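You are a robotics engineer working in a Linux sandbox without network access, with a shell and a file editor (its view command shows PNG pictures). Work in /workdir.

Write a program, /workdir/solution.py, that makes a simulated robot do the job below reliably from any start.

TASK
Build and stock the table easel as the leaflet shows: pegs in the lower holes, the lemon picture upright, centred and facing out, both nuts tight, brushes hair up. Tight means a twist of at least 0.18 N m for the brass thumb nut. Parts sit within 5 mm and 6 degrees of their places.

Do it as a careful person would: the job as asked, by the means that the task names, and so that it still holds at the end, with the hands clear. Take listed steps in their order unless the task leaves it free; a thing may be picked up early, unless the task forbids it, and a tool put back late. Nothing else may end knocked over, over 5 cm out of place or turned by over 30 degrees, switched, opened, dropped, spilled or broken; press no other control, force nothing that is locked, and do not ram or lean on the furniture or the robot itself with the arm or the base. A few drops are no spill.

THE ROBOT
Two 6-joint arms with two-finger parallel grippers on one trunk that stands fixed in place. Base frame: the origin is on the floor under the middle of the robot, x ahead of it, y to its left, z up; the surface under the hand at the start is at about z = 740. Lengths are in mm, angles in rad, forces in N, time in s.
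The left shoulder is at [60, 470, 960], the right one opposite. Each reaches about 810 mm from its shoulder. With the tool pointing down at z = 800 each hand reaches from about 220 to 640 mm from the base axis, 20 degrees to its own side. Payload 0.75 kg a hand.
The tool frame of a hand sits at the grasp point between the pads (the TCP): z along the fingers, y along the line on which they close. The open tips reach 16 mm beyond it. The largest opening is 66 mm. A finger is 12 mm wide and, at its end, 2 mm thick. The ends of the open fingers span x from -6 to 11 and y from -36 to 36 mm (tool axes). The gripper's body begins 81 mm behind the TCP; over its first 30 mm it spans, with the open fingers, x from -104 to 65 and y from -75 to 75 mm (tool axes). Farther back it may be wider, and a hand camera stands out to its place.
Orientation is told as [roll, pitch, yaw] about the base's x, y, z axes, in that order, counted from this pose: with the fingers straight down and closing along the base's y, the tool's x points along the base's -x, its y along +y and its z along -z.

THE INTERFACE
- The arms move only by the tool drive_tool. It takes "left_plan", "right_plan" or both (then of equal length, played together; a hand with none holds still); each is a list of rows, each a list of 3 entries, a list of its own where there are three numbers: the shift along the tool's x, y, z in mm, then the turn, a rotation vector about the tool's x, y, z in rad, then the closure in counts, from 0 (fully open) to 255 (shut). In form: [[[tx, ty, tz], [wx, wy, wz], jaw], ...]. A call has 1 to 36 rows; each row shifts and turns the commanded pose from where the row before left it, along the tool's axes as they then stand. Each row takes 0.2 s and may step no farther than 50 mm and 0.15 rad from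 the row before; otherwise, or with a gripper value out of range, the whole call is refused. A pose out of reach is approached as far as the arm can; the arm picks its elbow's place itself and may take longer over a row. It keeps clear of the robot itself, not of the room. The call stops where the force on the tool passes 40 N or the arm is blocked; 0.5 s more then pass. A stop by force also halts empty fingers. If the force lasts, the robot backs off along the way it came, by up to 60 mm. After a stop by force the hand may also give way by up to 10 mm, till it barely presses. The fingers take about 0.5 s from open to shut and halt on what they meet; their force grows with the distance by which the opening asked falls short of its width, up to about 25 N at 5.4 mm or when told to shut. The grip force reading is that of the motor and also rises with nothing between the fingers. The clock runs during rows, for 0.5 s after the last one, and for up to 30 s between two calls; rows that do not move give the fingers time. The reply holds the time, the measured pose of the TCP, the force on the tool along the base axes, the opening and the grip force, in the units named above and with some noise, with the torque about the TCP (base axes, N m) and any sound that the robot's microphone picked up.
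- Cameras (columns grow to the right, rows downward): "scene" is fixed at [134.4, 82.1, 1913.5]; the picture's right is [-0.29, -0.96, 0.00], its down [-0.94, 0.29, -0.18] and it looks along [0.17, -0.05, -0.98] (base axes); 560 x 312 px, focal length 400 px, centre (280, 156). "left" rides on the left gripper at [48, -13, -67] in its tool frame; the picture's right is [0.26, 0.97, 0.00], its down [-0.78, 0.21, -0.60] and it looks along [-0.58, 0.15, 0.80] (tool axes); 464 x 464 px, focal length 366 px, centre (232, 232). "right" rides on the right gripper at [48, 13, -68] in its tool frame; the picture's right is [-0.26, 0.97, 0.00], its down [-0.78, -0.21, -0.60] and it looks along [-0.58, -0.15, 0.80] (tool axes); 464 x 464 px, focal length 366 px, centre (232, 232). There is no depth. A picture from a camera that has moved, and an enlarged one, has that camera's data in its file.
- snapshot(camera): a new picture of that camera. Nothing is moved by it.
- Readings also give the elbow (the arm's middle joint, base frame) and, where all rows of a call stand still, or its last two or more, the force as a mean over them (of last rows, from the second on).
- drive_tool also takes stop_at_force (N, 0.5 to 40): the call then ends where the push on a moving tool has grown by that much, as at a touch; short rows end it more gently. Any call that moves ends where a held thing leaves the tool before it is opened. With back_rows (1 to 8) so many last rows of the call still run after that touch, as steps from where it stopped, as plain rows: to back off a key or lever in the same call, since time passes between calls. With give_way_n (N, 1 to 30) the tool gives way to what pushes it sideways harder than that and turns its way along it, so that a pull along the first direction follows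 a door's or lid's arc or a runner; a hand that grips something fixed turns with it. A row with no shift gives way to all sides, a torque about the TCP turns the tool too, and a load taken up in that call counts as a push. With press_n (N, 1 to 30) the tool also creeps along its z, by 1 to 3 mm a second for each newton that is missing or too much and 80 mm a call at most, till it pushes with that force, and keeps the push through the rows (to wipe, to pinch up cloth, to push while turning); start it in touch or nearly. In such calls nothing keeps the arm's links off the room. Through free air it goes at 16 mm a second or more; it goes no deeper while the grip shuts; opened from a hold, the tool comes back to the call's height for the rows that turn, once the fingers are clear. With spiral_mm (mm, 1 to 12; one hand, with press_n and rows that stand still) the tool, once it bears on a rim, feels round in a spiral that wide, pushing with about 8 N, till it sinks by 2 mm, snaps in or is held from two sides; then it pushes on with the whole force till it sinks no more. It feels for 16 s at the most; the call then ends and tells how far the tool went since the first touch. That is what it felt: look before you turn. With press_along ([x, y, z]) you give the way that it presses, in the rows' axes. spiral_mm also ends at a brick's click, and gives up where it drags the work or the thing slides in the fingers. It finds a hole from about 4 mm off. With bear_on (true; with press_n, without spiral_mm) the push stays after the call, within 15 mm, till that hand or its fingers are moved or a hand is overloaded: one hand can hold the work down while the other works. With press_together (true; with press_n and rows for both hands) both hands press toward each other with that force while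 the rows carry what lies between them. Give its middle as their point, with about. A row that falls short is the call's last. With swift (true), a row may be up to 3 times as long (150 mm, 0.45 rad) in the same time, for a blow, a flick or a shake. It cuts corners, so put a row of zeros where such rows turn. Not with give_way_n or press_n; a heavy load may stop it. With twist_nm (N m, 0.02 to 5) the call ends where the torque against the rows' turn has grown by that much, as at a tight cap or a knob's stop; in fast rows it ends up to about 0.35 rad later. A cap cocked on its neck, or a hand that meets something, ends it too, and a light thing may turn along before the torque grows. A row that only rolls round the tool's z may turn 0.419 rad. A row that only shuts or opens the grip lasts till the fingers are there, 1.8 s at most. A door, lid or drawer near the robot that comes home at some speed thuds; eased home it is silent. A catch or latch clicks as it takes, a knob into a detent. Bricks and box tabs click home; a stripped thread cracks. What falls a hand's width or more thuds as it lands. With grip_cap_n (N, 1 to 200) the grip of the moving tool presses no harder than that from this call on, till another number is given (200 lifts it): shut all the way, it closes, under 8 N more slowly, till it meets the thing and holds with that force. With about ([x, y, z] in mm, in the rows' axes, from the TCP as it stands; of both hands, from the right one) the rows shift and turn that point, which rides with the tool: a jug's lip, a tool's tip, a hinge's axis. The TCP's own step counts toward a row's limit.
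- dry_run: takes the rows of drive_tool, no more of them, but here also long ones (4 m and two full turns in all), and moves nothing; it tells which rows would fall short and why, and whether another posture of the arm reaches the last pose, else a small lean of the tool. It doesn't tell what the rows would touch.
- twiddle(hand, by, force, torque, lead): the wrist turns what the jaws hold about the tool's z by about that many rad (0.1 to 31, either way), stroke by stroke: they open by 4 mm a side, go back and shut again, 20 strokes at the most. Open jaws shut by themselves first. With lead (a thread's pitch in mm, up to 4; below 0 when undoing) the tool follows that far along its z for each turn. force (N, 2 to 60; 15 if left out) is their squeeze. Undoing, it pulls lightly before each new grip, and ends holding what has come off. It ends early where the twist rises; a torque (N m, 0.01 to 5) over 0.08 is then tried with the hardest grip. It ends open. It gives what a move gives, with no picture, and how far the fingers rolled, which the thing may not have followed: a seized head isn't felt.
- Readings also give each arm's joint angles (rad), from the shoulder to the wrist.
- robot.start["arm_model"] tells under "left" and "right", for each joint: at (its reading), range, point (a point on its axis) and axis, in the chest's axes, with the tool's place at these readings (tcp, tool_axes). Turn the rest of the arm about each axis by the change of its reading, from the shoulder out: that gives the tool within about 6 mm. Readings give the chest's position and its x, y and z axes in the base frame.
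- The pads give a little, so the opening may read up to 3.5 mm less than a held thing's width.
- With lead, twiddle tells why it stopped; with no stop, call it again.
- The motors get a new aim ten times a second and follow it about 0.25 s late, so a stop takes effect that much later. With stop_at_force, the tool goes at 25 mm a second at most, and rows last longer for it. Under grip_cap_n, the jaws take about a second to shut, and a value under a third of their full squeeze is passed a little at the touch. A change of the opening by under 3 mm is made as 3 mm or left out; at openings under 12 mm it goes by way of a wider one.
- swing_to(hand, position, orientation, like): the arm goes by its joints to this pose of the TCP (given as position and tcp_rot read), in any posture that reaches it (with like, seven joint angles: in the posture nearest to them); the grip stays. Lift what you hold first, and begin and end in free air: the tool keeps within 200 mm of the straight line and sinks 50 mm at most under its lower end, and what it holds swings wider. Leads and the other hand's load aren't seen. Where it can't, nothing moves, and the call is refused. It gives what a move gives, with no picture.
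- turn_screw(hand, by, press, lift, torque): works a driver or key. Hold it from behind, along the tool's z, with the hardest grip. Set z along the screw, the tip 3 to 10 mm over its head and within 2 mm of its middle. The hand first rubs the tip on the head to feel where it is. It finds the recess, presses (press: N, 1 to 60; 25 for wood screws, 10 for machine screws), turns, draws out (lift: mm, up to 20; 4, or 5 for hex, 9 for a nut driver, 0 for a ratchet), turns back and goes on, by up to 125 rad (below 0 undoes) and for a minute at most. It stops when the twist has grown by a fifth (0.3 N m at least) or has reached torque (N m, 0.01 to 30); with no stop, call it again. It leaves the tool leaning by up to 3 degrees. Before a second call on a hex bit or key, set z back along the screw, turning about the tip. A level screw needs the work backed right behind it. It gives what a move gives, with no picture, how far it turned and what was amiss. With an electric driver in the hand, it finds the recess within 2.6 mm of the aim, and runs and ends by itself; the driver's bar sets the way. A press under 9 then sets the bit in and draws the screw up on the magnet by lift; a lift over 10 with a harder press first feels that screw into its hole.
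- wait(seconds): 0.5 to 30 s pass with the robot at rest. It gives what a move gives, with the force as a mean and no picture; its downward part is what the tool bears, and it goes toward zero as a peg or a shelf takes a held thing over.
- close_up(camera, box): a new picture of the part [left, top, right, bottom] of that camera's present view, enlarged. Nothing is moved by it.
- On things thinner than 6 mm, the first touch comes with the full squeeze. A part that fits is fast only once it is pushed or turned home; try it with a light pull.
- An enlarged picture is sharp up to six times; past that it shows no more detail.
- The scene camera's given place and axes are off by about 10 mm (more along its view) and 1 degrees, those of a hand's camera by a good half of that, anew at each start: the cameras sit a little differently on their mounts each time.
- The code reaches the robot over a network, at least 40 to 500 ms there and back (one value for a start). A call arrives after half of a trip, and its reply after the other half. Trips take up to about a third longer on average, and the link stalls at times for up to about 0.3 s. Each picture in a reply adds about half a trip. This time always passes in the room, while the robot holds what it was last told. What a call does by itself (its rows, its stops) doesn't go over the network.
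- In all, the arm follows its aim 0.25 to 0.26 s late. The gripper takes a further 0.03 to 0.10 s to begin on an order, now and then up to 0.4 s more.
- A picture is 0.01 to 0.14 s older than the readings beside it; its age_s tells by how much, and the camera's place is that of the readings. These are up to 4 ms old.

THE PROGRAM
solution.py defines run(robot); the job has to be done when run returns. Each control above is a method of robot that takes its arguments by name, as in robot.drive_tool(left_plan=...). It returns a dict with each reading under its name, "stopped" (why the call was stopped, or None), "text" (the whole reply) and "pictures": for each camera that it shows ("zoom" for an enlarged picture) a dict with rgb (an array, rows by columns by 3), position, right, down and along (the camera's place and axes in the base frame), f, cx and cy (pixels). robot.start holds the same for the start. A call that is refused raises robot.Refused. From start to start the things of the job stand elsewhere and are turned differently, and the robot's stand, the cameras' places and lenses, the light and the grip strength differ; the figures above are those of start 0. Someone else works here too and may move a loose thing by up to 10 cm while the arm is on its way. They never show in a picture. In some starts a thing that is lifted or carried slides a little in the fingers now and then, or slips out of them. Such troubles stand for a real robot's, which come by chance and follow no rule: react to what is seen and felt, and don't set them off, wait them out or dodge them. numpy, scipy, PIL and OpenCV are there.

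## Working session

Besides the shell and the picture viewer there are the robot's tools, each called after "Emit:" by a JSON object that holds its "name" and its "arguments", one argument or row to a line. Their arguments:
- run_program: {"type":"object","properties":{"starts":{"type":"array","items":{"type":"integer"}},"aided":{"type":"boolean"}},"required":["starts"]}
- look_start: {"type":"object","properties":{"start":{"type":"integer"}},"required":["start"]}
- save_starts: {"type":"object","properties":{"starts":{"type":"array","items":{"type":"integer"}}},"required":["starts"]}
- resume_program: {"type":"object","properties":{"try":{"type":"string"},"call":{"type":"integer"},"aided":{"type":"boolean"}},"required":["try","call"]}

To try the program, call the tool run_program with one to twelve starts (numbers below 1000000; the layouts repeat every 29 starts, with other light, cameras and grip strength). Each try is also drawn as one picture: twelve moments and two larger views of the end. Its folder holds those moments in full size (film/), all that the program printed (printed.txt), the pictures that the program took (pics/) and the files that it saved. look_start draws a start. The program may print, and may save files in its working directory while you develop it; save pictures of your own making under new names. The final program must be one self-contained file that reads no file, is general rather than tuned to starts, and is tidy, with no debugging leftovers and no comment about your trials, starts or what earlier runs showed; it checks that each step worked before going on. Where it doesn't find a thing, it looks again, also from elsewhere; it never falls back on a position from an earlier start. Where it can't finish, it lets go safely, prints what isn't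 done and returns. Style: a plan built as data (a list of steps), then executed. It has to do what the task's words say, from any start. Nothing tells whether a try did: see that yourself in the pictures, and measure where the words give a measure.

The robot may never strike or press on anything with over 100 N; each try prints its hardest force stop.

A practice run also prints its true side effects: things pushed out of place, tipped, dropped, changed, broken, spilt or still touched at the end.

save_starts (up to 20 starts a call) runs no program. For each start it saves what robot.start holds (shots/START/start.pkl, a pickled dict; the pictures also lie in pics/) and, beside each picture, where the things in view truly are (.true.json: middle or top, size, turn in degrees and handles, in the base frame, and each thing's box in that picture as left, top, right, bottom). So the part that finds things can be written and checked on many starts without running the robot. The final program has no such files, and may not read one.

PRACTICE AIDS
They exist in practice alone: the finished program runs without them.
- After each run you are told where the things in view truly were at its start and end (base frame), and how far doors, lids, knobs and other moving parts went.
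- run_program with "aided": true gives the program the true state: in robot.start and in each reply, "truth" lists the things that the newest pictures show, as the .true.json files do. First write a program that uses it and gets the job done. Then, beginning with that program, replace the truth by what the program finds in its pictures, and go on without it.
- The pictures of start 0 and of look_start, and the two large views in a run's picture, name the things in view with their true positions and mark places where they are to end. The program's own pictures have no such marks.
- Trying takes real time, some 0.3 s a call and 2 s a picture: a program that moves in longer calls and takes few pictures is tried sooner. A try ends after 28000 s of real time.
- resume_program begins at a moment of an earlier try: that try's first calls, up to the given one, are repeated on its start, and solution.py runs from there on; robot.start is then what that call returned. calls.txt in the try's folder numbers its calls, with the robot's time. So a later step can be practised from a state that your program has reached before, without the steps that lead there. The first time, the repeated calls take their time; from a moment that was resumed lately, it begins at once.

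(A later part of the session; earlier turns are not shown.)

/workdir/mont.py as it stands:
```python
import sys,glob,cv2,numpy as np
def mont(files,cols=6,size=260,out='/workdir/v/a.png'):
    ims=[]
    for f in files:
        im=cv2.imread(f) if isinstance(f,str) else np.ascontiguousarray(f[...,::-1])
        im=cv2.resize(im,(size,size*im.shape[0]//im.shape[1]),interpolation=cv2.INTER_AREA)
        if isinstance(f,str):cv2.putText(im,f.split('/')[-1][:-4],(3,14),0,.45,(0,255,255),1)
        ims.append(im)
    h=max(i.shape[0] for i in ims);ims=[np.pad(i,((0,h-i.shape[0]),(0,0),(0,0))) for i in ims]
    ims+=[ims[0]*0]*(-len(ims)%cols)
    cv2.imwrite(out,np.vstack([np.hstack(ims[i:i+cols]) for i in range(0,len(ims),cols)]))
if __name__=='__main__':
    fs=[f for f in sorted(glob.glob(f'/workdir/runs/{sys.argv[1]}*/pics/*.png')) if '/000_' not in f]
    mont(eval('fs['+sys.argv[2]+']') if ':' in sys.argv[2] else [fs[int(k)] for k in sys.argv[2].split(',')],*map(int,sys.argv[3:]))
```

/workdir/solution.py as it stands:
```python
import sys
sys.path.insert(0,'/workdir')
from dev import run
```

```bash
cd /workdir; cat src/h_grasp.py src/i_skills.py
```

```text
# ---------------------------------------------------------------- choosing grasps

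@dataclass
class Grasps:
    """Tool poses in a thing's frame, with the width that each takes and a cost."""
    T: np.ndarray
    width: np.ndarray
    cost: np.ndarray

    def __add__(self, more):
        return Grasps(*(np.concatenate(pair) for pair in zip(vars(self).values(), vars(more).values())))


def pinches(closing, width, spots, ahead=-Z, angles=range(0, 360, 10)):
    """Grasps that close along an axis at some points, given with costs, and come from a fan of directions."""
    tools, costs = [], []
    for (point, cost), angle, sign in itertools.product(spots, angles, (1, -1)):
        along = move(turn(closing, np.radians(angle)), ahead)
        axes = np.c_[np.cross(sign * closing, along), sign * closing, along]
        tools.append(pose(axes, point - axes @ PAD))
        costs.append(cost)
    return Grasps(np.array(tools), np.full(len(costs), float(width)), np.array(costs, float))


def lengthwise(x, z, farthest, weight):
    return [((x, y, z), weight * abs(y) / 50) for y in np.linspace(-farthest, farthest, 13)]


POST_SPOTS = [((0, 0, z), abs(z - 120) / 50) for z in range(90, 220, 20)]
GRASPS = {
    'upright': pinches(Y, 22, POST_SPOTS) + pinches(X, 14, POST_SPOTS),
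    'ledge': pinches(X, 52, lengthwise(-10, 7, 96, 2)),
    'clamp': pinches(X, 49, lengthwise(-8.5, 13, 84, 2)),
    'rail': pinches(X, 24, lengthwise(0, 7, 54, 1.5)) + pinches(Z, 14, lengthwise(0, 7, 54, 1.5), X),
    'canvas': pinches(X, 16, [((0, y, 114), abs(y) / 50) for y in range(-75, 76, 15)]
                      + [((0, y, z), 2) for y in (-78, 78) for z in (55, 70, 85, 100)]),
    'peg': pinches(Y, 14, [((0, 0, 34), 0)], angles=range(0, 121, 10)),
    'nut': pinches(Y, 25.5, [((0, 0, 10.5), 0)], angles=range(0, 91, 6)),
    'cup': pinches(Y, 49.5, [((0, 0, 43), 0)], angles=range(0, 81, 10)),
    **{f'{colour} pot': pinches(Y, 31.5, [((0, 0, 32), 0)], angles=range(0, 81, 10)) for colour in ('yellow', 'green')},
    **{f'{colour} brush': pinches(Y, 11, [((0, 0, 80), 0), ((0, 0, 55), 1.5), ((0, 0, 112), 1.5)], angles=range(20, 121, 10)) for colour in ('red', 'blue')}}
HOVER, RETREAT = 70.0, 50.0


def symmetries(shape):
    count = shape.symmetry or 24
    return hinge(2, np.arange(count) * 2 * np.pi / count)


def ways_out(arm, tools, direction, distance, back):
    """Postures on two straight ways out of each tool pose, backward and along a direction, and their strain."""
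    shares = np.linspace(0, 1, 4 + int(distance / 50))[:, None]
    poses = np.repeat(tools[..., None, :, :], 3 + len(shares), -3)
    poses[..., :3, :3, 3] -= np.array([[1], [0.6], [0.25]]) * back * tools[..., None, :3, 2]
    poses[..., 3:, :3, 3] += shares * distance * direction
    postures = inverse(arm.side, poses)
    room = slack(postures).min(-1)
    fine = (room > 0.02) & (np.abs(np.diff(postures, axis=-2)).max((-1, -2)) < 0.7)
    return postures, np.where(fine, 3 * np.square(np.maximum(1 - room / 0.35, 0)), np.inf)


def roomiest(arm, postures, width, obstacles, itself):
    """The opening that leaves most room on the way to or from a grasp, and the cost of that little room."""
    floor, best = TABLE_Z - 5, (np.inf, None)
    laden = arm_clearance(arm, postures[3:], obstacles, width, floor=floor).min()
    for opening in np.unique(np.minimum(width + np.array([7, 12, 18, 28]), WIDEST)) if laden > 1 else ():
        room = min(laden, arm_clearance(arm, postures[:4], obstacles + [itself], opening, floor=floor).min())
        cost = np.square(max(7 - room, 0)) / 8 - opening / 100 if room > 1 else np.inf
        if cost > best[0] or cost == np.inf:
            break
        best = cost, opening
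    return best


@dataclass
class Station:
    """Where a tool takes or leaves a thing, and how wide it opens there."""
    cost: float
    tool: np.ndarray
    opening: float


@dataclass
class Target:
    """Where a thing is to go, the straight way by which it comes in, seen from there, and what will be beside it."""
    T: np.ndarray
    out: np.ndarray
    distance: float
    beside: tuple = ()

    def obstacles(self, world, thing):
        return world.placed([thing]) + [(PLATFORM, np.eye(4)), *self.beside]


def drop_station(arm, thing, grasp, width, target):
    """The best way to bring a thing, held by that grasp, to a target."""
    tools, obstacles = target.T @ symmetries(thing.shape) @ grasp, target.obstacles(arm.world, thing)
    postures, strain = ways_out(arm, tools, target.out, target.distance, RETREAT)
    stations = [Station(np.inf, None, 0)]
    for k in np.argsort(strain)[:8]:
        if strain[k] - 0.6 < min(station.cost for station in stations):
            cost, opening = roomiest(arm, postures[k], width, obstacles, (thing.shape, target.T))
            stations.append(Station(cost + strain[k], tools[k], opening))
    return min(stations, key=lambda station: station.cost)


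def prospects(arm, thing, target):
    """For each grasp of a thing, the least that bringing it to a target may cost."""
    grasps = GRASPS[thing.kind]
    tools = target.T @ symmetries(thing.shape)[:, None] @ grasps.T
    postures, strain = ways_out(arm, tools, target.out, target.distance, RETREAT)
    some = strain < np.inf
    if some.any():
        room = arm_clearance(arm, postures[some][:, 3], target.obstacles(arm.world, thing), grasps.width.min() + 7,
                             floor=TABLE_Z - 5)
        strain[some] += np.where(room > 1, 0, np.inf)
    return strain.min(0)


def off_the_table(tools):
    """The tool poses, raised where the fingers would touch the table; and by how much."""
    lowest = (np.vstack([FINGER_TIP, FINGER_ROOT])[:, ::2] @ tools[:, 2, :3:2].T).min(0) + tools[:, 2, 3]
    rise, tools = np.maximum(TABLE_Z + 2 - lowest, 0), tools.copy()
    tools[:, 2, 3] += rise
    return tools, rise


@dataclass
class Carry:
    """One arm's way of taking a thing to a target."""
    cost: float
    arm: Arm = None
    width: float = 0.0
    pick: Station = None
    target: Target = None


def plan_carry(arm, thing, start, target, ahead=None, effort=150):
    """The best grasp with which an arm can take a thing from one target to another."""
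    grasps, turns, best = GRASPS[thing.kind], symmetries(thing.shape), Carry(np.inf)
    ahead = prospects(arm, thing, target) if ahead is None else ahead
    which = np.flatnonzero(ahead < np.inf)
    tools, rise = off_the_table((start.T @ turns[:, None] @ grasps.T[which]).reshape(-1, 4, 4))
    some = np.flatnonzero((rise < 6.5) & (np.abs(tools[:, 2, 1]) < 0.2) & (tools[:, 2, 2] < 0.3))
    which, tools, rise = np.tile(which, len(turns))[some], tools[some], rise[some]
    postures, strain = ways_out(arm, tools, start.out, start.distance, HOVER)
    costs, obstacles = grasps.cost[which] + np.square(rise / 4) + strain, start.obstacles(arm.world, thing)
    for k in np.argsort(costs + ahead[which])[:effort]:
        width, least = grasps.width[which[k]], ahead[which[k]]
        if costs[k] + least - 0.7 >= best.cost:
            break
        cost, opening = roomiest(arm, postures[k], width, obstacles, (thing.shape, start.T))
        pick = Station(cost + costs[k], tools[k], opening)
        if pick.cost + least - 0.4 < best.cost:
            cost = pick.cost + drop_station(arm, thing, inv(start.T) @ tools[k], width, target).cost
            best = cheapest([best, Carry(cost, arm, width, pick, target)])
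    return best


def cheapest(carries):
    return min(carries, key=lambda carry: carry.cost)


def at_rest(T, beside=()):
    return Target(T, Z, 35.0, beside)


def free_places(world, thing, count, aloft=False):
    """Random places between the arms, well clear of everything, on the table or in the air above it."""
    rest = Template(thing.shape, X if thing.kind == 'upright' or thing.kind.endswith('brush') and not aloft else Z)
    spots = world.random.uniform((250, -250, -np.pi), (600, 250 if aloft else 600, np.pi), (20 * count, 3))
    poses = np.array([rest.pose(spot) for spot in spots])
    poses[:, 2, 3] += aloft * world.random.uniform(90, 200, len(poses))
    skins = SKINS[thing.kind] @ poses[:, :3, :3].transpose(0, 2, 1) + poses[:, None, :3, 3]
    room = clearance(skins, np.zeros(skins.shape[1]), world.placed([thing]), 0, 70)
    on_table = ((skins[..., :2] > world.table[0] + 25) & (skins[..., :2] < world.table[1] - 25)).all((1, 2))
    before = move(inv(world['base'].T), poses[:, :3, 3]) - (0, 50, 0)
    before = (before[:, 0] < 0) | (np.abs(before[:, 1]) > 260)
    return poses[on_table & before & (room > (60 if aloft else 24))][:count]


HANDED_OVER = ('canvas', 'ledge', 'clamp', 'rail', 'red brush', 'blue brush')


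def hand_at(arm, tool, opening):
    return tuple(arm.placed(inverse(arm.side, tool), opening))


def plan_fetch(world, thing, target):
    """The first carry that brings a thing toward a target: straight there, to the table or to the other hand."""
    arms = [arm for arm in world.arms if arm.load is not thing]
    start = at_rest(thing.T, tuple(part for arm in world.arms if arm.load is thing for part in arm.placed()))
    ahead = {arm: prospects(arm, thing, target) for arm in world.arms}
    best = cheapest(plan_carry(arm, thing, start, target, ahead[arm]) for arm in arms)
    total = best.cost
    for aloft, detour in ((False, 4.0), (True, 6.0)):
        if total < detour + 1 or (thing.kind not in HANDED_OVER if aloft else thing.kind == 'canvas'):
            continue
        onward = [(plan_carry(arm, thing, at_rest(T), target, ahead[arm], 12), T)
                  for T in free_places(world, thing, 150 if thing.shape.symmetry else 40, aloft) for arm in world.arms]
        for second, T in sorted(onward, key=lambda pair: pair[0].cost)[:40]:
            if second.cost + detour + 0.5 < total:
                beside = [part for back in (0, HOVER) if aloft
                          for part in hand_at(second.arm, second.pick.tool @ shift(0, 0, -back), WIDEST)]
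                first = cheapest([Carry(np.inf)] + [plan_carry(arm, thing, start, at_rest(T, beside), effort=40)
                                                    for arm in arms if not aloft or arm is not second.arm])
                if second.cost + detour + first.cost < total:
                    best, total = first, second.cost + detour + first.cost
    if total == np.inf:
        raise Trouble(f'no grasp was found for the {thing.name}')
    return best


# ---------------------------------------------------------------- taking things and leaving them

GRIPS = {'peg': 20, 'cup': 10, 'yellow pot': 15, 'green pot': 15, 'red brush': 15, 'blue brush': 15}


def backed(tool, distance):
    return tool @ shift(0, 0, -distance)


def raised(T, height):
    return shift(0, 0, height) @ T


def travel_to(arm, tool):
    q = inverse(arm.side, tool)
    if slack(q) < -0.05:
        raise Trouble(f'the {arm.name} arm does not reach there')
    travel(arm, q)


def hold(arm, thing, grasp):
    """Lets a thing ride on the tool, centred and squared up by the fingers."""
    for other in arm.world.things.values():
        if other.parent is thing:
            other.put(other.T, flat_doubt(3, 0.03))
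    step, pad = gap(arm.T, thing.T @ grasp) * (1, 0, 1, 0, 1, 0), arm.T @ shift(PAD)
    thing.put(nudge(arm.T, step) @ inv(grasp), [2, 1.5, 2, 0.03, 0.05, 0.03], arm.joints, pad)
    arm.load, thing.play, thing.handled = thing, thing.covariance([4, 0.5, 4, 0.03, 0.1, 0.03], pad), True


def withdraw(arm, opening):
    arm.load = None
    arm.open(opening)
    arm.go(backed(arm.T, RETREAT), 20)


def take(world, thing, carry):
    """Grasps a thing, from where it rests or from the other hand, and lifts it."""
    arm, giver, planned = carry.arm, world.other(carry.arm), thing.T
    grasp = inv(planned) @ carry.pick.tool
    if giver.load is not thing:
        park(giver)
    arm.open(carry.pick.opening)
    travel_to(arm, backed(carry.pick.tool, HOVER))
    seen = scan(arm).get(thing)
    note('hover', thing.name, seen, thing.quality, thing.found and gap(planned, thing.T))
    if not seen or norm(thing.T @ grasp - carry.pick.tool).max() > 15:
        raise Trouble(f'the {thing.name} is not where it was')
    arm.go(backed(thing.T @ grasp, 25), 20)
    seen = world.look(arm.camera, [thing])
    note('near', seen[thing], thing.quality, gap(planned, thing.T))
    arm.settle(thing.T @ grasp, -6 * arm.T[:3, 2])
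    note('at', gap(arm.T, thing.T @ grasp))
    arm.shut(GRIPS.get(thing.kind, 200))
    note('shut', arm.width, carry.width, gap(arm.T, thing.T @ grasp))
    if not -5 < arm.width - carry.width < 2.5:
        withdraw(arm, carry.pick.opening)
        raise Trouble(f'the {thing.name} was not grasped well')
    hold(arm, thing, grasp)
    if giver.load is thing:
        withdraw(giver, giver.width + 25)
    else:
        arm.go(raised(arm.T, 35), 10)
    seen = world.look(arm.camera, [thing])
    note('held', seen[thing], thing.quality, arm.width, gap(inv(thing.local), grasp))


def station_for(arm, target):
    station = drop_station(arm, arm.load, inv(arm.load.local), arm.width, target)
    if station.cost == np.inf:
        raise Trouble(f'the {arm.load.name} cannot be brought there as it is held')
    return station


def set_down(arm, target):
    """Brings what a hand holds to a place on the table, or holds it out for the other hand."""
    world, thing, station = arm.world, arm.load, station_for(arm, target)
    if target.beside:
        park(world.other(arm))
        travel_to(arm, station.tool)
        world.look(arm.camera, [thing])
        return
    spot = station.tool @ thing.local
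    travel_to(arm, raised(station.tool, 30))
    scan(arm)
    arm.settle(raised(spot, 4) @ inv(thing.local), 6 * Z)
    arm.go(raised(spot, -1) @ inv(thing.local), 3, touching=True)
    note('down', gap(thing.T, spot))
    spot[:2, 3] = thing.T[:2, 3]
    thing.put(spot, [2, 2, 0.2, 0.003, 0.003, 0.03])
    thing.play = None
    withdraw(arm, station.opening)
    seen = world.look(arm.camera, [thing])
    note('left', seen[thing], thing.quality, gap(thing.T, spot))


# ---------------------------------------------------------------- fitting things in

@dataclass
class Step:
    """A thing's place in a frame on the base and its way in. It is free at clear mm out of its place, meets the
    base or the posts at entry mm, and may then be off sideways by the leeway."""
    thing: str
    frame: np.ndarray
    place: np.ndarray
    clear: float
    entry: float
    leeway: float
    posts: tuple = ()
    out: tuple = (0, 0, 1)

    def way(self, world):
        return (world['base'].T @ self.frame)[:3, :3] @ self.out

    def on_posts(self, world, lift):
        """Where the posts pass the thing when it is that far out: as they should stand, and as they do."""
        height = min(self.place[2, 3] + lift * self.out[2], STUD_TOP)
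        return (np.array([move(world['base'].T @ EASEL, (0, POSTS[name], height)) for name in self.posts]),
                np.array([move(world[name].T, height * Z) for name in self.posts]))

    def aim(self, world, lift=0.0):
        """The thing's pose on its way in. The posts have play, and a thing that slides on them draws them upright."""
        T = shift(lift * self.way(world)) @ world['base'].T @ self.frame @ self.place
        if not self.posts:
            return T
        ideal, actual = self.on_posts(world, lift)
        actual += (ideal - actual) * np.clip((self.entry - 20 - lift) / 30, 0, 0.7)
        twist = swing(ideal[1] - ideal[0], actual[1] - actual[0]) if len(ideal) > 1 else np.eye(4)
        return shift(actual.mean(0)) @ twist @ shift(-ideal.mean(0)) @ T

    def mouths(self, world, lift):
        """The things that it goes into or onto, each with the point where it meets them."""
        if not self.posts:
            return {world['base']: self.aim(world, max(lift, self.entry))[:3, 3]}
        return dict(zip([world[name] for name in self.posts], self.on_posts(world, lift)[1]))

    def target(self, world):
        return Target(self.aim(world), self.way(world), self.clear)


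def foresee(observer, q, thing, mouths):
    """How well a thing's place against some mouths would be known after a look from a posture."""
    world, belief, joints = observer.world, observer.world.belief, observer.joints
    saved = belief.P.copy(), joints.reading, joints.errors.copy()
    joints.moved(q - joints.errors[0])
    for each in {thing, *mouths}:
        line = outline(world.lenses[observer.name], observer.camera.T, each.shape, each.T, world.backdrop([each]), 100)
        if line and len(line.slopes) > 25:
            belief.P = belief.narrowed(relative(each, observer.camera), line.slopes.T @ line.weights(np.ones(len(line.slopes))) @ line.slopes)
    slopes = np.vstack([(adjoint(shift(-point)) @ (thing.slopes() - host.slopes()))[:3] for host, point in mouths.items()])
    variance = np.sum(slopes @ belief.P * slopes) / len(mouths)
    belief.P, joints.reading, joints.errors = saved
    return np.sqrt(variance)


class Fitting:
    """One hand brings a thing into its place while the other hand's camera watches."""

    def __init__(self, step, arm):
        self.step, self.arm, self.thing, self.world = step, arm, arm.load, arm.world
        self.observer, target = arm.world.other(arm), step.target(arm.world)
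        station = station_for(arm, target)
        self.opening, self.spin = station.opening, inv(target.T) @ station.tool @ self.thing.local
        self.things = [self.thing, *step.mouths(self.world, 0)] + [self.world['base']] * bool(step.posts)

    def tool(self, lift):
        return self.step.aim(self.world, lift) @ self.spin @ inv(self.thing.local)

    @property
    def lift(self):
        return (self.thing.T[:3, 3] - self.step.aim(self.world)[:3, 3]) @ self.step.way(self.world)

    def miss(self):
        """How far the thing is off its way in, sideways at the mouths and in its turn."""
        error = self.step.aim(self.world, self.lift) @ self.spin @ inv(self.thing.T)
        points = np.array(list(self.step.mouths(self.world, self.lift).values()))
        tilt = norm(Rotation.from_matrix(error[:3, :3]).as_rotvec())
        return max(norm(move(error, points) - points).max(), tilt * 20)

    def post_observer(self):
        """Takes the other camera to where it sees most and is not in the way."""
        world, observer, mouths = self.world, self.observer, self.step.mouths(self.world, self.lift)
        tools = [self.tool(lift) for lift in np.linspace(0, self.step.clear, 5)] + [backed(self.tool(0), RETREAT)]
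        obstacles = world.obstacles(observer) + [part for tool in tools for part in hand_at(self.arm, tool, WIDEST)]
        postures = viewpoints(observer, np.mean(list(mouths.values()), 0), (160, 400), (0.2, 1.6), 8000)[:150]
        postures = postures[arm_clearance(observer, postures, obstacles) > 20][:30]
        doubts = [foresee(observer, q, self.thing, mouths) for q in postures]
        note('views', len(postures), np.sort(doubts)[:4])
        if not reach_any(observer, postures[np.argsort(doubts)], 15):
            raise Trouble(f'the {self.thing.name} cannot be watched')

    def watch(self, wide=False):
        """Measures the thing and what it goes onto with both cameras. True if the observer saw the thing."""
        world, camera = self.world, self.observer.camera
        verdicts = [world.look(camera, self.things[::-1])] if wide else []
        qualities = [[each.quality for each in self.things]] if wide else []  # note
        for point in self.step.mouths(world, max(self.lift, 0)).values():
            verdicts.append(world.look(camera, self.things[::-1], point + box(*[(-28, 28)] * 3)))
            qualities.append([each.quality for each in self.things])  # note
        world.look(self.arm.camera, self.things, jolted=False)
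        qualities.append([each.quality for each in self.things])  # note
        note('watch lift %.1f miss %.2f' % (self.lift, self.miss()), self.report(), qualities)
        return any(verdict[self.thing] for verdict in verdicts)

    def report(self):  # note
        return gap(self.step.aim(self.world, self.lift), self.thing.T @ inv(self.spin)) * (1, 1, 1, 57, 57, 57)  # note

    def align(self):
        """Brings the thing just short of the mouths."""
        for _ in range(4):
            self.arm.run_up(self.tool(self.step.entry + 2.5), 7 * self.step.way(self.world))
            if self.miss() < self.step.leeway:
                break
        note('  align', _ + 1, self.lift, self.miss())

    def push(self, lift, pace=4.0):
        self.arm.go(self.tool(lift), pace, touching=True)
        note('push', lift, self.lift, self.arm.excess() * 1000)
        for each in self.things:
            each.loosen(1 if each.name in self.step.posts else 0.2)

    def enter(self):
        """Tries the thing against the mouths until it goes in a little."""
        for attempt in range(9):
            self.align()
            if attempt % 3 == 2:
                self.post_observer()
            self.watch(wide=attempt % 3 == 2)
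            if self.miss() > self.step.leeway:
                self.align()
            self.push(self.step.entry - 5.5, 2)
            if self.lift < self.step.entry - 3:
                self.watch()
                if self.lift < self.step.entry - 2.5:
                    return True
        return False

    def sink(self):
        """Moves the thing along its way in, piece by piece. False if it gets stuck."""
        stalls = 0
        while self.lift > 1.5 and stalls < 2:
            before = self.lift
            self.push(max(before - (6 if stalls else 20), -2))
            self.watch(wide=True)
            stalls = stalls + 1 if self.lift > before - 1 else 0
        return self.lift < 3

    def leave(self):
        base, thing = self.world['base'], self.thing
        thing.put(thing.T, doubt(1, 0.015), base)
        thing.play = thing.covariance([0.3, 0.3, 0.1, 0.008, 0.008, 0.015], shift(move(thing.T, 18 * Z)))
        withdraw(self.arm, self.opening)
        self.watch(wide=True)

    def begin(self):
        park(self.observer)
        travel_to(self.arm, self.tool(self.step.clear))
        self.thing.loosen(0.3)
        self.world.look(self.arm.camera, self.things)
        self.post_observer()
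        self.watch(wide=True)

    def finish(self):
        for _ in range(1):
            if self.enter() and self.sink():
                return
        raise Trouble(f'the {self.thing.name} does not go in')


BOTH, FLAT = tuple(POSTS), np.eye(4)
PLAN = ([Step(name, EASEL, shift(0, y, 0), SOCKET_DEPTH + 15, SOCKET_DEPTH, 0.9) for name, y in POSTS.items()]
        + [Step(f'peg {k}', EASEL, shift(11, y, PEG_HOLE) @ turn(Y, -np.pi / 2), 35, 18, 0.9, (name,), (-1, 0, 0))
           for k, (name, y) in enumerate(POSTS.items(), 1)]
        + [Step('ledge', EASEL, shift(0, 0, 62.3), STUD_TOP - 47, POST_LENGTH - 62.3, 1.3, BOTH),
           Step('canvas', EASEL, shift(-17, 0, 76), 25, 7, 1.8, BOTH),
           Step('clamp', EASEL, shift(0, 0, 198), STUD_TOP - 185, POST_LENGTH - 206, 1.3, BOTH),
           Step('rail', EASEL, shift(0, 0, POST_LENGTH), 41, STUD_TOP - POST_LENGTH, 0.9, BOTH)]
        + [Step(f'nut {k}', EASEL, shift(0, y, STUD_TOP), 15, 0, 0.6, (name,)) for k, (name, y) in enumerate(POSTS.items(), 1)]
        + [Step(name, FLAT, shift(*WELLS[colour], PLATE_Z + 1), 34, 19, leeway) for name, colour, leeway in (
            ('green pot', 'green', 0.7), ('yellow pot', 'yellow', 0.7), ('cup', 'teal', 1.5),
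            ('red brush', 'red', 1.5), ('blue brush', 'blue', 1.5))])
```

```bash
cd /workdir; cat src/g_find.py; cat lg.sh build.py
```

```text
# ---------------------------------------------------------------- finding things

TABLE_HUES = np.array([-0.1, 0.21])
COMPASS = np.array([np.cos(np.arange(16) * np.pi / 8), np.sin(np.arange(16) * np.pi / 8)])
LEAST_IN_SIGHT = {'base': 0.5, 'leaflet': 0.3, 'canvas': 0.6, 'rack': 0.6}
CONVINCING = {'ledge': 0.72, 'upright': 0.77, 'rail': 0.72, 'clamp': 0.72, 'canvas': 0.62}
STANDS = {'canvas': 'holder', 'red brush': 'rack', 'blue brush': 'rack'}


def likeness(picture):
    """How much each pixel looks like each colour, taking the table's green as the measure."""
    rgb = cv2.GaussianBlur(picture.rgb, (0, 0), 0.7)
    tones, glare = tone(rgb), np.clip((rgb.max(-1) - np.float32(215)) / 30, 0, 1)[..., None]
    few, table = tones[::4, ::4].reshape(-1, 3), np.r_[2.8, TABLE_HUES]
    for width in (0.12, 0.08, 0.05):
        green = few[(norm(few[:, 1:] - table[1:]) < width) & (few[:, 0] > 2.3)]
        table = np.median(green, 0) if len(green) > 60 else table
    apart = []
    for mean, spread in zip(TONES, TONE_SPREADS):
        off = (tones - np.float32(table) - mean) / spread
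        paled = np.where(off * np.sign(mean) * (-1, 1, 1) < 0, 1 - 0.6 * glare, 1) if mean[0] >= 0 else 1
        apart.append(np.square(off * paled).sum(-1))
    like = 1 / (1 + np.square(np.stack(apart, -1) / 7))
    like[..., :1] *= 1 - glare
    like[..., 1:] *= 1 - like[..., :1]
    return like


class Sight:
    """A picture sorted into colours, with the depth and paint of the known things that it shows."""

    def __init__(self, world, picture):
        self.world, self.picture, self.like = world, picture, likeness(picture)

    def widen_table(self):
        """Takes the green that shows into the table's known extent."""
        v, u = np.nonzero(cv2.erode(self.like[..., 0], np.ones((9, 9)))[::4, ::4] > 0.5)
        C = self.picture.camera.T
        rays = self.picture.rays(4.0 * np.c_[u, v]) @ C[:3, :3].T
        rays = rays[rays[:, 2] < -0.45]
        if len(rays) > 300:
            low, high = np.percentile(C[:2, 3] + rays[:, :2] * (TABLE_Z - C[2, 3]) / rays[:, 2:], (0.5, 99.5), axis=0)
            self.world.table = np.array([np.minimum(low, self.world.table[0]), np.maximum(high, self.world.table[1])])

    def leave_out(self, thing):
        with_it = [other for other in self.world.things.values() if other is thing or other.parent is thing]
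        self.C, self.others = self.picture.camera.T, self.world.backdrop(with_it)
        grid = np.moveaxis(np.mgrid[:self.picture.size[1] + 1:3, :self.picture.size[0] + 1:3][::-1], 0, -1)
        self.rays = self.picture.rays(grid.reshape(-1, 2)) @ self.C[:3, :3].T
        depth, self.paint = (a.reshape(grid.shape[:2]) for a in cast(self.C[:3, 3], self.rays, self.others)[:2])
        self.depth = np.where(self.paint > 0, depth, 1e6)
        return self

    def colours(self, pixels, distance, paints):
        """At some pixels: the likeness to some paints, to what is known to be there, and whether that hides them."""
        u, v = np.moveaxis(np.clip(np.rint(pixels), 0, self.picture.size - 1).astype(int), -1, 0)
        known, depth = self.paint[(v + 1) // 3, (u + 1) // 3], self.depth[(v + 1) // 3, (u + 1) // 3]
        hidden = ~self.picture.holds(pixels) | (depth < distance - 3) | (known == paints)
        return self.like[v, u, paints], np.maximum(self.like[v, u, 0], self.like[v, u, known]), hidden

    def shows(self, shape, T):
        """The shares of a placed shape that are in sight, and that are in sight and look like the bare table."""
        seen = move(inv(self.C) @ T, shape.middle + 0.9 * (shape.skin(shape.radius / 5) - shape.middle))
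        pixels = self.picture.pixels(seen)
        hidden = self.colours(pixels, norm(seen), -1)[2]
        return (~hidden).mean(), (~hidden * self.colours(pixels, norm(seen), 0)[0]).mean()

    def seeds(self, colour, height):
        """Where things of a colour, with their middles at that height, may be."""
        like = np.zeros(self.paint.shape)
        some = cv2.dilate(self.like[..., PAINTS[colour]], np.ones((5, 5)))[::3, ::3]
        like[:some.shape[0], :some.shape[1]] = some
        rays = self.rays[((like > 0.3) & (self.paint != PAINTS[colour])).ravel() & (self.rays[:, 2] < -0.15)]
        return (self.C[:3, 3] + rays * (height - self.C[2, 3]) / rays[:, 2:])[:, :2]


class Template:
    """A shape that rests on the table. A place of it is an x, a y and a heading."""

    def __init__(self, shape, up, lift=0.0):
        T = swing(up, Z) @ shift(-shape.middle)
        self.shape, self.rest = shape, shift(0, 0, TABLE_Z + lift - move(T, shape.points)[:, 2].min()) @ T
        self.middle, self.round = move(self.rest, shape.middle), not shape.symmetry and up[2] != 0
        solids = [solid for solid in shape.solids if solid.colour != 'table']
        skins = [solid.middle + 0.85 * (solid.skin(shape.radius / 12) - solid.middle) for solid in solids]
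        paints = np.repeat([PAINTS[solid.colour] for solid in solids], [len(skin) for skin in skins])
        paints[::2][paints[::2] == PAINTS['white']] = PAINTS['print']
        some = np.random.default_rng(0).permutation(len(paints))[:60]
        self.inside, self.paints = move(self.rest, np.vstack(skins)[some]), paints[some]
        directions = np.vstack([DRAWS[:40, :3], box(*[(-1, 1)] * 3)])
        self.corners = move(self.rest, shape.points[np.unique((shape.points @ directions.T).argmax(0))])

    def pose(self, place):
        return shift(place[0], place[1], 0) @ turn(Z, place[2]) @ self.rest

    def scores(self, sight, places):
        """How well, from 0 to 1, its colours show within its silhouette at each place and not around it."""
        views = hinge(2, places[:, 2])
        views[:, :2, 3] = places[:, :2]
        views = inv(sight.C) @ views
        inside, corners = (points @ views[:, :3, :3].transpose(0, 2, 1) + views[:, None, :3, 3]
                           for points in (self.inside, self.corners))
        like, _, hidden = sight.colours(sight.picture.pixels(inside), norm(inside), self.paints)
        filled = np.where(hidden, 0.3, like).mean(1) * np.clip(3 * (~hidden).mean(1), 0, 1)
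        distance, corners = norm(corners).min(1)[:, None], sight.picture.pixels(corners)
        margin = 1.5 + (2.5 + self.shape.radius / 60) * sight.picture.focal / distance[..., None]
        rim = np.take_along_axis(corners, (corners @ COMPASS).argmax(1)[..., None], 1) + margin * COMPASS.T
        sides = np.roll(rim, -1, 1) - rim
        rim = np.concatenate([rim + share * sides for share in (0.15, 0.5, 0.85)], 1)
        like, usual, hidden = sight.colours(rim, distance, PAINTS[self.shape.colour])
        clear = np.where(hidden, 0.6, np.maximum(usual, 0.6 * (1 - like)))
        worst = clear.reshape(len(places), 3, -1).mean(1).min(1)
        return filled * np.average(clear, 1, np.tile(np.sqrt(norm(sides)), 3)) * (0.4 + 0.6 * np.minimum(worst / 0.6, 1))

    def refine(self, sight, places):
        """The best place near each of some places, and its score."""
        length = np.ptp(self.corners[:, :2], axis=0).max()
        for width in (1, 0.7, 0.5, 0.3, 0.2, 0.1):
            jitter = sight.world.random.normal(0, width, (len(places), 70, 3)) * (3 + length / 16, 3 + length / 16, 0.12)
            jitter[:, 0] = 0
            tried = places[:, None] + jitter * (1, 1, not self.round)
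            scores = self.scores(sight, tried.reshape(-1, 3)).reshape(len(places), -1)
            places = tried[range(len(places)), scores.argmax(1)]
        return places, scores.max(1)

    def guesses(self, sight, seeds):
        """The best few places, well apart, near some seeds; with their scores."""
        if not len(seeds):
            return []
        random, draws = sight.world.random, min(len(seeds) * (6 if self.round else 120), 9000)
        places = np.c_[random.choice(seeds, draws) + random.normal(0, 2, (draws, 2)), random.uniform(-np.pi, np.pi, draws)]
        places, scores = self.refine(sight, places[self.apart(places, self.scores(sight, places), 14)])
        return [(scores[k], self, places[k]) for k in self.apart(places, scores, 4)]

    def apart(self, places, scores, count):
        kept, left = [], scores.copy()
        while len(kept) < count and left.max() >= 0:
            kept.append(left.argmax())
            left[norm(places[:, :2] - places[kept[-1], :2]) < min(np.ptp(self.corners, axis=0).min() + 8, 40)] = -1
        return kept


def templates(thing):
    """The ways that a thing may rest: as it was laid out or, once it has been handled, on any side."""
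    if not thing.handled:
        shape = CANVAS_IN_HOLDER if thing.kind == 'canvas' else thing.shape
        return [Template(shape, X if thing.kind == 'upright' else Z, 4 * thing.kind.endswith('brush'))]
    ups = [Z, X, -Z, Y, -X, -Y][:{0: 3, 2: 4, 1: 6}[thing.shape.symmetry]]
    return [Template(thing.shape, up) for up in ups if np.ptp(thing.shape.points @ up) < 60]


def vacant(world, thing, places):
    """Whether a thing may stand at each of some places: on the table and not within another thing."""
    points = np.c_[places[:, :2], np.full(len(places), TABLE_Z + 5)]
    free = ((places[:, :2] > world.table[0] - 15) & (places[:, :2] < world.table[1] + 15)).all(1)
    for shape, T in world.placed([thing]):
        if shape is not SHAPES.get(STANDS.get(thing.kind)):
            free &= np.min([solid.distance(move(inv(T), points)) for solid in shape.solids], 0) > 3
    return free


def narrow_doubt(shape, T):
    """How far off a pose may be that was found by colours alone."""
    A, size = adjoint(shift(shape.middle)), shape.high - shape.low
    up, loose = np.abs(T[2, :3]), 2.5 if shape.colour == 'white' else 1
    return A @ np.diag(np.square(np.r_[3 + (1 - up) * (size / 22 + loose), 0.02 + 0.02 * loose * up])) @ A.T


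def examine(sight, thing, template, place):
    """The way round, if there is a clear one, in which a guess fits the picture's edges."""
    ways, places = [], np.array([place, place + (0, 0, np.pi)][:1 if template.round else 2])
    if thing.kind in ('canvas', 'leaflet') and not thing.handled:
        places = places[np.cos(places[:, 2]) > 0]
    for place, score in zip(*template.refine(sight, places)):
        T = template.pose(place)
        if score < 0.2 or sight.shows(thing.shape, T)[0] < LEAST_IN_SIGHT.get(thing.kind, 0.8):
            continue
        found = fit(sight.picture, sight.C, template.shape, T, sight.others, narrow_doubt(thing.shape, T))
        if found and found.count >= 30 and found.quality * score ** 0.5 > 0.38:
            turned_by = Rotation.from_matrix((found.T @ inv(template.rest))[:3, :3]).as_euler('xyz')[2]
            ways.append((found.quality, score, template, [*move(found.T, template.shape.middle)[:2], turned_by]))
    ways.sort(key=lambda way: -way[0])
    undecided = len(ways) > 1 and thing.kind not in ('rail', 'rack') and ways[0][0] < ways[1][0] + 0.08
    return [way for way in ways[:1] if way[0] > CONVINCING.get(thing.kind, 0.55) and not undecided]


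def find(sight, thing):
    """Looks in a picture for a thing on the table, by its colours and then by its edges."""
    world, guesses = sight.world, []
    sight.leave_out(thing)
    for template in templates(thing):
        seeds = sight.seeds(thing.shape.colour, template.middle[2])
        guesses += template.guesses(sight, seeds[vacant(world, thing, seeds)])
    verdicts = [verdict for score, template, place in sorted(guesses, key=lambda guess: -guess[0])[:4]
                if score > 0.2 and vacant(world, thing, place[None])[0]
                for verdict in examine(sight, thing, template, place)]
    if not verdicts:
        return False
    *_, template, place = max(verdicts, key=lambda verdict: verdict[0] * verdict[1] ** 0.5)
    T, tilt = template.pose(place), 0.03 if thing.handled or thing.kind in STANDS else 0.003
    thing.put(T, [40, 40, 2 if thing.handled else 0.2, tilt, tilt, 0.003 if template.round else 0.1],
              pivot=shift(*place[:2], TABLE_Z))
    thing.play = None
    if template.shape is CANVAS_IN_HOLDER:
        world['holder'].put(T @ shift(0, 0, -HOLDER_FLOOR), flat_doubt(1.5, 0.01), thing)
    if not world.measure(sight.picture, thing, narrow_doubt(thing.shape, T) / 9):
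        thing.local = None
    return thing.found


def scan(arm):
    """Takes a picture, measures what is known, and looks for what has been moved or not yet been found."""
    world, picture = arm.world, arm.world.shoot(arm.camera)
    sight = Sight(world, picture)
    sight.widen_table()
    seen = {thing: world.track(picture, thing) for thing in world.things.values() if thing.found}
    arm.views += bool(seen.get(world['base']))
    for thing in world.things.values() if arm.views >= 3 else [world['base']]:
        if thing.kind == 'holder' or thing.found and (thing.parent or seen.get(thing, None) is None):
            continue
        if thing.found:
            if seen[thing] and thing.quality > CONVINCING.get(thing.kind, 0):
                continue
            in_sight, bare = sight.leave_out(thing).shows(thing.shape, thing.T)
            note('  missed', thing.name, thing.quality, in_sight, bare) if in_sight > .5 else 0  # note
            if in_sight < 0.5 or bare < 0.12 and (in_sight < 0.8 or not thing.shape.symmetry):
                continue
        if find(sight, thing):
            seen[thing] = True
            note('  found', thing.name, thing.middle)
        elif thing.found and bare > 0.5 * in_sight:
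            thing.local = None
    return seen


def viewpoints(arm, point, distances, slants, count=1500):
    """Random postures from which an arm's camera looks at a point, so far off and so far from the vertical."""
    random = arm.world.random
    slant, bearing = random.uniform(*slants, count), random.uniform(-np.pi, np.pi, count)
    C = hinge(2, bearing) @ hinge(1, np.pi - slant) @ hinge(2, random.uniform(-np.pi, np.pi, count))
    C[:, :3, 3] = point - (C[:, :3, 2] - 0.1 * C[:, :3, 1]) * random.uniform(*distances, (count, 1))
    postures = inverse(arm.side, C @ inv(arm.camera.local))
    return postures[slack(postures) > 0.12]


def reach_any(arm, postures, margin=25.0):
    """Takes an arm to the first of some postures that is clear and can be got to."""
    obstacles, tries = arm.world.obstacles(arm), 0
    for q in postures[:60]:
        if tries < 3 and arm_clearance(arm, q[None], obstacles, laden=True)[0] >= margin:
            try:
                legs = route(arm, q)
            except Trouble:
                tries += 1
                continue
            drive(arm, legs)
            return True
    return False


def scan_from(arm, point, distances=(380, 520), slants=(0, 0.8)):
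    postures = viewpoints(arm, np.r_[point[:2], TABLE_Z + 20], distances, slants)
    postures[:4] = postures[np.argsort(np.abs(postures[:4] - arm.q).max(1))]
    return scan(arm) if reach_any(arm, postures) else {}


def nearer_arm(world, point):
    arm = world.arms[int(point[1] < 0)]
    park(world.other(arm))
    return arm


def sweep(world, wanted, around):
    """Looks at the table from many places, outward from a point, until the wanted things are found."""
    for spacing in (190, 150, 120):
        spots = np.array([(x, y) for x in np.arange(330, 780, spacing) for y in np.arange(-700, 800, spacing)], float)
        spots = np.vstack([around[:2], spots + world.random.uniform(-25, 25, spots.shape)])
        for spot in spots[np.argsort(norm(spots - around[:2]))]:
            if all(thing.found for thing in wanted):
                return
            if not world['base'].found or ((spot > world.table[0] + 30) & (spot < world.table[1] - 30)).all():
                scan_from(nearer_arm(world, spot), spot)
    missing = [thing.name for thing in wanted if not thing.found]
    if missing:
        raise Trouble('not found: ' + ', '.join(missing))


def survey(world):
    """Finds the base, learns each arm's errors from views of it, and finds everything else."""
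    base = world['base']
    for arm in world.arms:
        arm.anchor()
    sweep(world, [base], np.array([500.0, 60.0]))
    for arm in world.arms:
        park(world.other(arm))
        for _ in range(14):
            if arm.views < 6:
                scan_from(arm, base.middle + (0, 20 * arm.side * arm.views, 0), (330, 480), (0, 1))
        if arm.views < 4:
            raise Trouble(f'the {arm.name} camera does not see the base')
    for arm in world.arms[::-1]:
        for spot in ((-80, 380), (120, 380), (-120, 150)):
            if not all(thing.found for thing in world.things.values()):
                park(world.other(arm))
                scan_from(arm, base.T[:2, 3] + np.multiply(spot, (1, arm.side)))
    sweep(world, list(world.things.values()), base.middle)
    world.surveyed, base.play = True, base.covariance(flat_doubt(6, 0.03), base.T)
#!/bin/bash
# lg.sh RUN [from] [count]: log without survey chatter
grep -v '^c[0-9]* p[0-9]*   \(found\|missed\)' runs/$1*/log.txt | tail -n +${2:-1} | head -${3:-60} | cut -c1-${4:-190}
import glob,sys,re
def text(dev=True):
    s=''.join(open(f).read() for f in sorted(glob.glob('/workdir/src/[a-y]_*.py')))
    if dev:return s+'\n\ndef note(*a):\n    pass\n'
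    return ''.join(l for l in s.splitlines(True) if not re.match(r'\s*note\(',l) and not l.rstrip().endswith('# note'))
if __name__=='__main__':
    open('/workdir/lib.py','w').write(text())
    if sys.argv[1:]==['dev']:open('/workdir/solution.py','w').write("import sys\nsys.path.insert(0,'/workdir')\nfrom dev import run\n")
    if sys.argv[1:]==['final']:open('/workdir/solution.py','w').write(text(False))
```

```bash
cd /workdir; ls runs | tail; ls runs/029_start4; tail -30 runs/029_start4/log.txt | cut -c1-220; tail -8 runs/029_start4/calls.txt | cut -c1-200; ls -t ck | head; cat rp.py; cat ov.py; cat t_plan.py
```

```text
021_start4
022_start4
023_start12
023_start4
024_start4
025_start4
026_start4
027_start4
028_start4
029_start4
calls.txt
film
film.png
log.txt
ov
ov_0199.jpg
ov_0203.jpg
ov_0208.jpg
ov_0210.jpg
ov_0211.jpg
ov_0212.jpg
ov_0217.jpg
ov_0218.jpg
ov_0224.jpg
ov_0225.jpg
ov_0227.jpg
ov_0228.jpg
ov_0229.jpg
ov_0232.jpg
ov_0233.jpg
ov_0234.jpg
pics
printed.txt
rec2.pkl
solution.py
c191 p0 STEP peg 1
c191 p0 carry right 0.58 True
c197 p1 hover peg 1 True 0.85 (-1.08 0.01 0.12 0.00 -0.00 0.00)
c199 p2 near True 1.00 (-1.24 -0.02 0.14 0.00 -0.00 0.00)
c200 p2 at (-0.16 0.84 -0.66 0.00 -0.00 -0.01)
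c201 p2 shut 12.60 14.00 (-0.26 0.47 -0.66 0.00 -0.00 -0.01)
c203 p3 held True 0.96 12.60 (-0.91 -0.05 -1.30 0.03 0.01 0.02)
c204 p3 CHECKPOINT 2 t=412.5 412.5_-0.89_-0.12 rows 79 wall 32 cpu 2
c208 p4 views 30 (0.58 0.58 0.59 0.59)
c212 p7 watch lift 41.1 miss 5.55 (1.29 4.91 -0.00 0.87 -0.25 -0.02) [[0.60 0.75 0.91] [0.55 0.84 0.76] [0.71 0.82 1.00]]
c216 p7   align 4 21.04 1.34
c218 p9 watch lift 21.7 miss 1.18 (-1.11 -0.15 0.00 -0.08 0.28 0.23) [[0.59 0.85 0.65] [0.65 0.97 0.93]]
c222 p9   align 4 19.15 0.81
c223 p9 push 12.50 12.60 (1.15 4.70 -5.89 -3.29 4.44 -0.23)
c225 p11 watch lift 12.7 miss 0.68 (0.51 -0.45 0.00 -0.03 0.05 -0.09) [[0.68 0.85 0.58] [0.63 0.93 0.86]]
c226 p11 push -2 -0.17 (-2.98 0.34 -2.00 -3.49 3.78 0.92)
c229 p14 watch lift -0.1 miss 0.43 (0.22 0.35 0.00 0.18 -0.78 -0.94) [[1.00 0.83 0.83] [0.90 0.74 0.66] [0.69 0.74 0.76]]
c234 p17 watch lift 0.2 miss 0.56 (0.35 0.36 -0.00 -0.11 -1.29 -0.92) [[0.52 0.89 0.86] [0.94 0.94 0.78] [1.00 0.65 0.82]]
c235 p17 CHECKPOINT 3 t=477.9 477.9_0.56_0.96 rows 297 wall 107 cpu 6
c235 p17 STEP peg 2
c235 p17 Traceback (most recent call last):
  File "/workdir/dev.py", line 12, in run
    target=step.target(w);carry=plan_fetch(w,thing,target);note('carry',carry.arm.name,carry.cost,carry.target is target)
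                                ~~~~~~~~~~^^^^^^^^^^^^^^^^
  File "/workdir/lib.py", line 1597, in plan_fetch
    raise Trouble(f'no grasp was found for the {thing.name}')
lib.Trouble: no grasp was found for the peg 2

228 470.0 s close_up
229 470.6 s snapshot
230 472.2 s drive_tool
231 475.1 s drive_tool
232 475.3 s snapshot
233 475.9 s close_up
234 476.5 s snapshot
235 477.9 s wait
477.9_0.56_0.96.pkl
412.5_-0.89_-0.12.pkl
414.9_-0.89_-0.11.pkl
417.7_-0.89_-0.06.pkl
441.0_0.55_1.05.pkl
385.3_0.87_0.87.pkl
274.6_1.08_1.15.pkl
625.1_-0.88_-1.21.pkl
181.5_-0.88_0.24.pkl
378.5_1.02_1.01.pkl
import os,sys;os.environ['NOOV']='1'
from harness import *
import harness
S['log']=sys.stdout
def setup(run):
    run,i=run.split('/');key,rec=pickle.load(open(glob.glob(f'runs/{run}*/rec{i}.pkl')[0],'rb'))
    w,tag,f,s=load(key);f.step=PLAN[int(i)]
    return w,f,rec
def feed(w,e):
    for a,q,wd in zip(w.arms,e['q'],e['width']):
        if np.abs(q-a.joints.reading).max()>1e-4:a.joints.moved(q)
        a.width=wd
    S['truth']=e['truth'];S['calls']=e['call']
    cam=[a.camera for a in w.arms if a.name==e['camera']][0]
    return Picture(cam,*e['pic'])
def draw(w,picture,things,around,size=440,pad=30):
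    px=picture.pixels(move(inv(picture.camera.T)@around.T,around.shape.points));c=(px.min(0)+px.max(0))/2;h=min(np.ptp(px,axis=0).max()/2+pad,130)
    k=size/2/h;M=np.array([[k,0,size/2-k*c[0]],[0,k,size/2-k*c[1]]])
    im=cv2.warpAffine((255*(picture.rgb[...,::-1]/255)**.65).astype(np.uint8),M,(size,size),flags=cv2.INTER_CUBIC)
    for t in things:
        line=outline(picture,picture.camera.T,t.shape,t.T,w.backdrop([t]))
        if line is None:continue
        e,cl=find_edges(picture,line,3)
        for p,ee,cc in zip(line.pixels[::2],e[::2],cl[::2]):
            cv2.circle(im,tuple(np.rint((M@np.r_[p,1])*8).astype(int)),9,(0,255,0) if cc>.3 and abs(ee)<2*line.grain else (255,0,0) if cc>.3 else (0,0,255),-1,cv2.LINE_AA,3)
    cv2.putText(im,str(S['calls']),(4,16),0,.5,(0,255,255));return im
def sheet(ims,cols):
    ims=ims+[ims[0]*0]*(-len(ims)%cols)
    cv2.imwrite('v/a.png',np.vstack([np.hstack(ims[i:i+cols]) for i in range(0,len(ims),cols)]))
if __name__=='__main__':
    w,f,rec=setup(sys.argv[1]);show=[int(x) for x in sys.argv[2].split(',')] if sys.argv[2:] else [];ims=[]
    f.thing.loosen(.3)
    for e in rec:
        p=feed(w,e);ts=[w[n] for n in e['things']];r=[(w.track if e['jolted'] else w.measure)(p,t) for t in ts]
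        host=f.things[1];d=(f.thing.middle-true_of(f.thing))-(host.middle-true_of(host)) if true_of(f.thing) is not None and true_of(host) is not None else None
        note(e['camera'],'f%.0f'%p.focal,f.lift,f.report(),'q',f.thing.quality,'err',d,'sd',np.sqrt(np.diag(w.belief.spread(relative(f.thing,host))))*(1,1,1,57,57,57))
        if e['call'] in show:ims.append(draw(w,p,ts,f.thing))
    if ims:sheet(ims,3)
import sys,glob
from mont import mont
fs=sorted(glob.glob(f'/workdir/runs/{sys.argv[1]}*/ov_*.jpg'))
num=lambda f:int(f[-8:-4]);a=sys.argv[2]
if ':' in a:
    lo,hi,*st=map(int,a.split(':'));fs=[f for f in fs if lo<=num(f)<=hi][::st[0] if st else 1]
else:fs=[min(fs,key=lambda f:abs(num(f)-int(k))) for k in a.split(',')]
mont(fs,*map(int,sys.argv[3:]))
import sys,time,pickle,lib
from lib import *
from truth import things
from t_find import KIND
np.set_printoptions(precision=2,suppress=True,linewidth=220)
BASE={0:(464,50),1:(514,100),2:(514,100),3:(514,100),4:(514,100),7:(514,50),8:(514,0),9:(514,150),10:(514,150),14:(514,150),11:(564,50),12:(464,-50),15:(614,50),16:(514,200),5:(564,150),6:(564,150)}
def ideal(n):
    class R: start=pickle.load(open(f'/workdir/shots/{n}/start.pkl','rb'))
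    w=World(R);w.surveyed=True;tr=things(n)
    try:tr=tr+[t for t in pickle.load(open(f'/workdir/runs/013_start{n}/pan.pkl','rb'))['truth'] if not any(norm(np.subtract(t['centre'],u['centre']))<3 for u in tr)]
    except FileNotFoundError:pass
    b=[t['centre'][:2] for t in tr if t['name']=='easel base'];b=b[0] if b else BASE[n]
    for a in w.arms:a.joints.moved(Arm.PARKED)
    w['base'].put(shift(*b,740),flat_doubt(.5,.003));w.table=np.array([(b[0]-275,b[1]-620),(b[0]+380,b[1]+610)],float)
    w['leaflet'].put(shift(b[0]+195,b[1]+280,740),flat_doubt(.5,.003))
    for t in tr:
        k=KIND.get(t['name']);th=[x for x in w.things.values() if x.kind==k and not x.found]
        if not th:continue
        th=th[0];T=shift(t['centre'])@turn(Z,np.radians(t['yaw']+90))@(turn(Y,np.pi/2) if k=='upright' else np.eye(4))@shift(-th.shape.middle)
        th.put(T,flat_doubt(.5,.008),pivot=shift(t['centre']))
    if not w['rack'].found and w['red brush'].found and w['blue brush'].found:
        r,u=w['red brush'].T[:3,3],w['blue brush'].T[:3,3];w['rack'].put(shift(u+(u-r)/2-4*Z)@turn(Z,heading(r-u)+np.pi/2),flat_doubt(.5,.003))
    if w['canvas'].found:w['holder'].put(w['canvas'].T@shift(0,0,-6),flat_doubt(.5,.008))
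    return w
GOALS=[('upright 1',(10,-20,18),Z,56),('upright 2',(10,120,18),Z,56),('peg 1',None,-X,36),('peg 2',None,-X,36),('ledge',(10,50,80),Z,215),('canvas',(-5.5,50,94),Z,25),('clamp',(10,50,215.5),Z,80),('rail',(10,50,253),Z,42),('nut 1',(10,-20,279),Z,15),('nut 2',(10,120,279),Z,15),
 ('green pot',(-52,-150,19),Z,35),('yellow pot',(-52,-100,19),Z,35),('cup',(1,-125,19),Z,35),('red brush',(55,-100,19),Z,35),('blue brush',(55,-150,19),Z,35)]
if __name__=='__main__':
  for n in map(int,sys.argv[1:]):
    w=ideal(n);out=[];t0=time.time()
    for name,g,o,d in GOALS:
        th=w[name];T=w['base'].T@(shift(g) if g else shift(19,-20 if name=='peg 1' else 120,73)@turn(Y,-np.pi/2));tg=Target(T,o,d);s=''
        try:
            while th.found and len(s)<20:
                c=plan_fetch(w,th,tg);s+=f'{c.arm.name[0].upper()}{c.cost:.1f}/{np.degrees(angle_between(c.pick.tool[:3,2],-Z)):.0f}'
                if c.target is tg:break
                for a in w.arms:a.load=None;a.joints.moved(Arm.PARKED)
                if c.target.beside:
                    st=drop_station(c.arm,th,inv(th.T)@c.pick.tool,c.width,c.target);c.arm.joints.moved(inverse(c.arm.side,st.tool));c.arm.load=th;c.arm.width=c.width;s+='^'
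                th.put(c.target.T,doubt(1,.01));s+='>'
        except Trouble:s+='FAIL'
        for a in w.arms:a.load=None;a.joints.moved(Arm.PARKED)
        out.append(name[:3]+' '+s);th.put(T,doubt(1,.01))
    print(n,w['base'].T[:2,3],*out,round(time.time()-t0),sep='|',flush=True)
```

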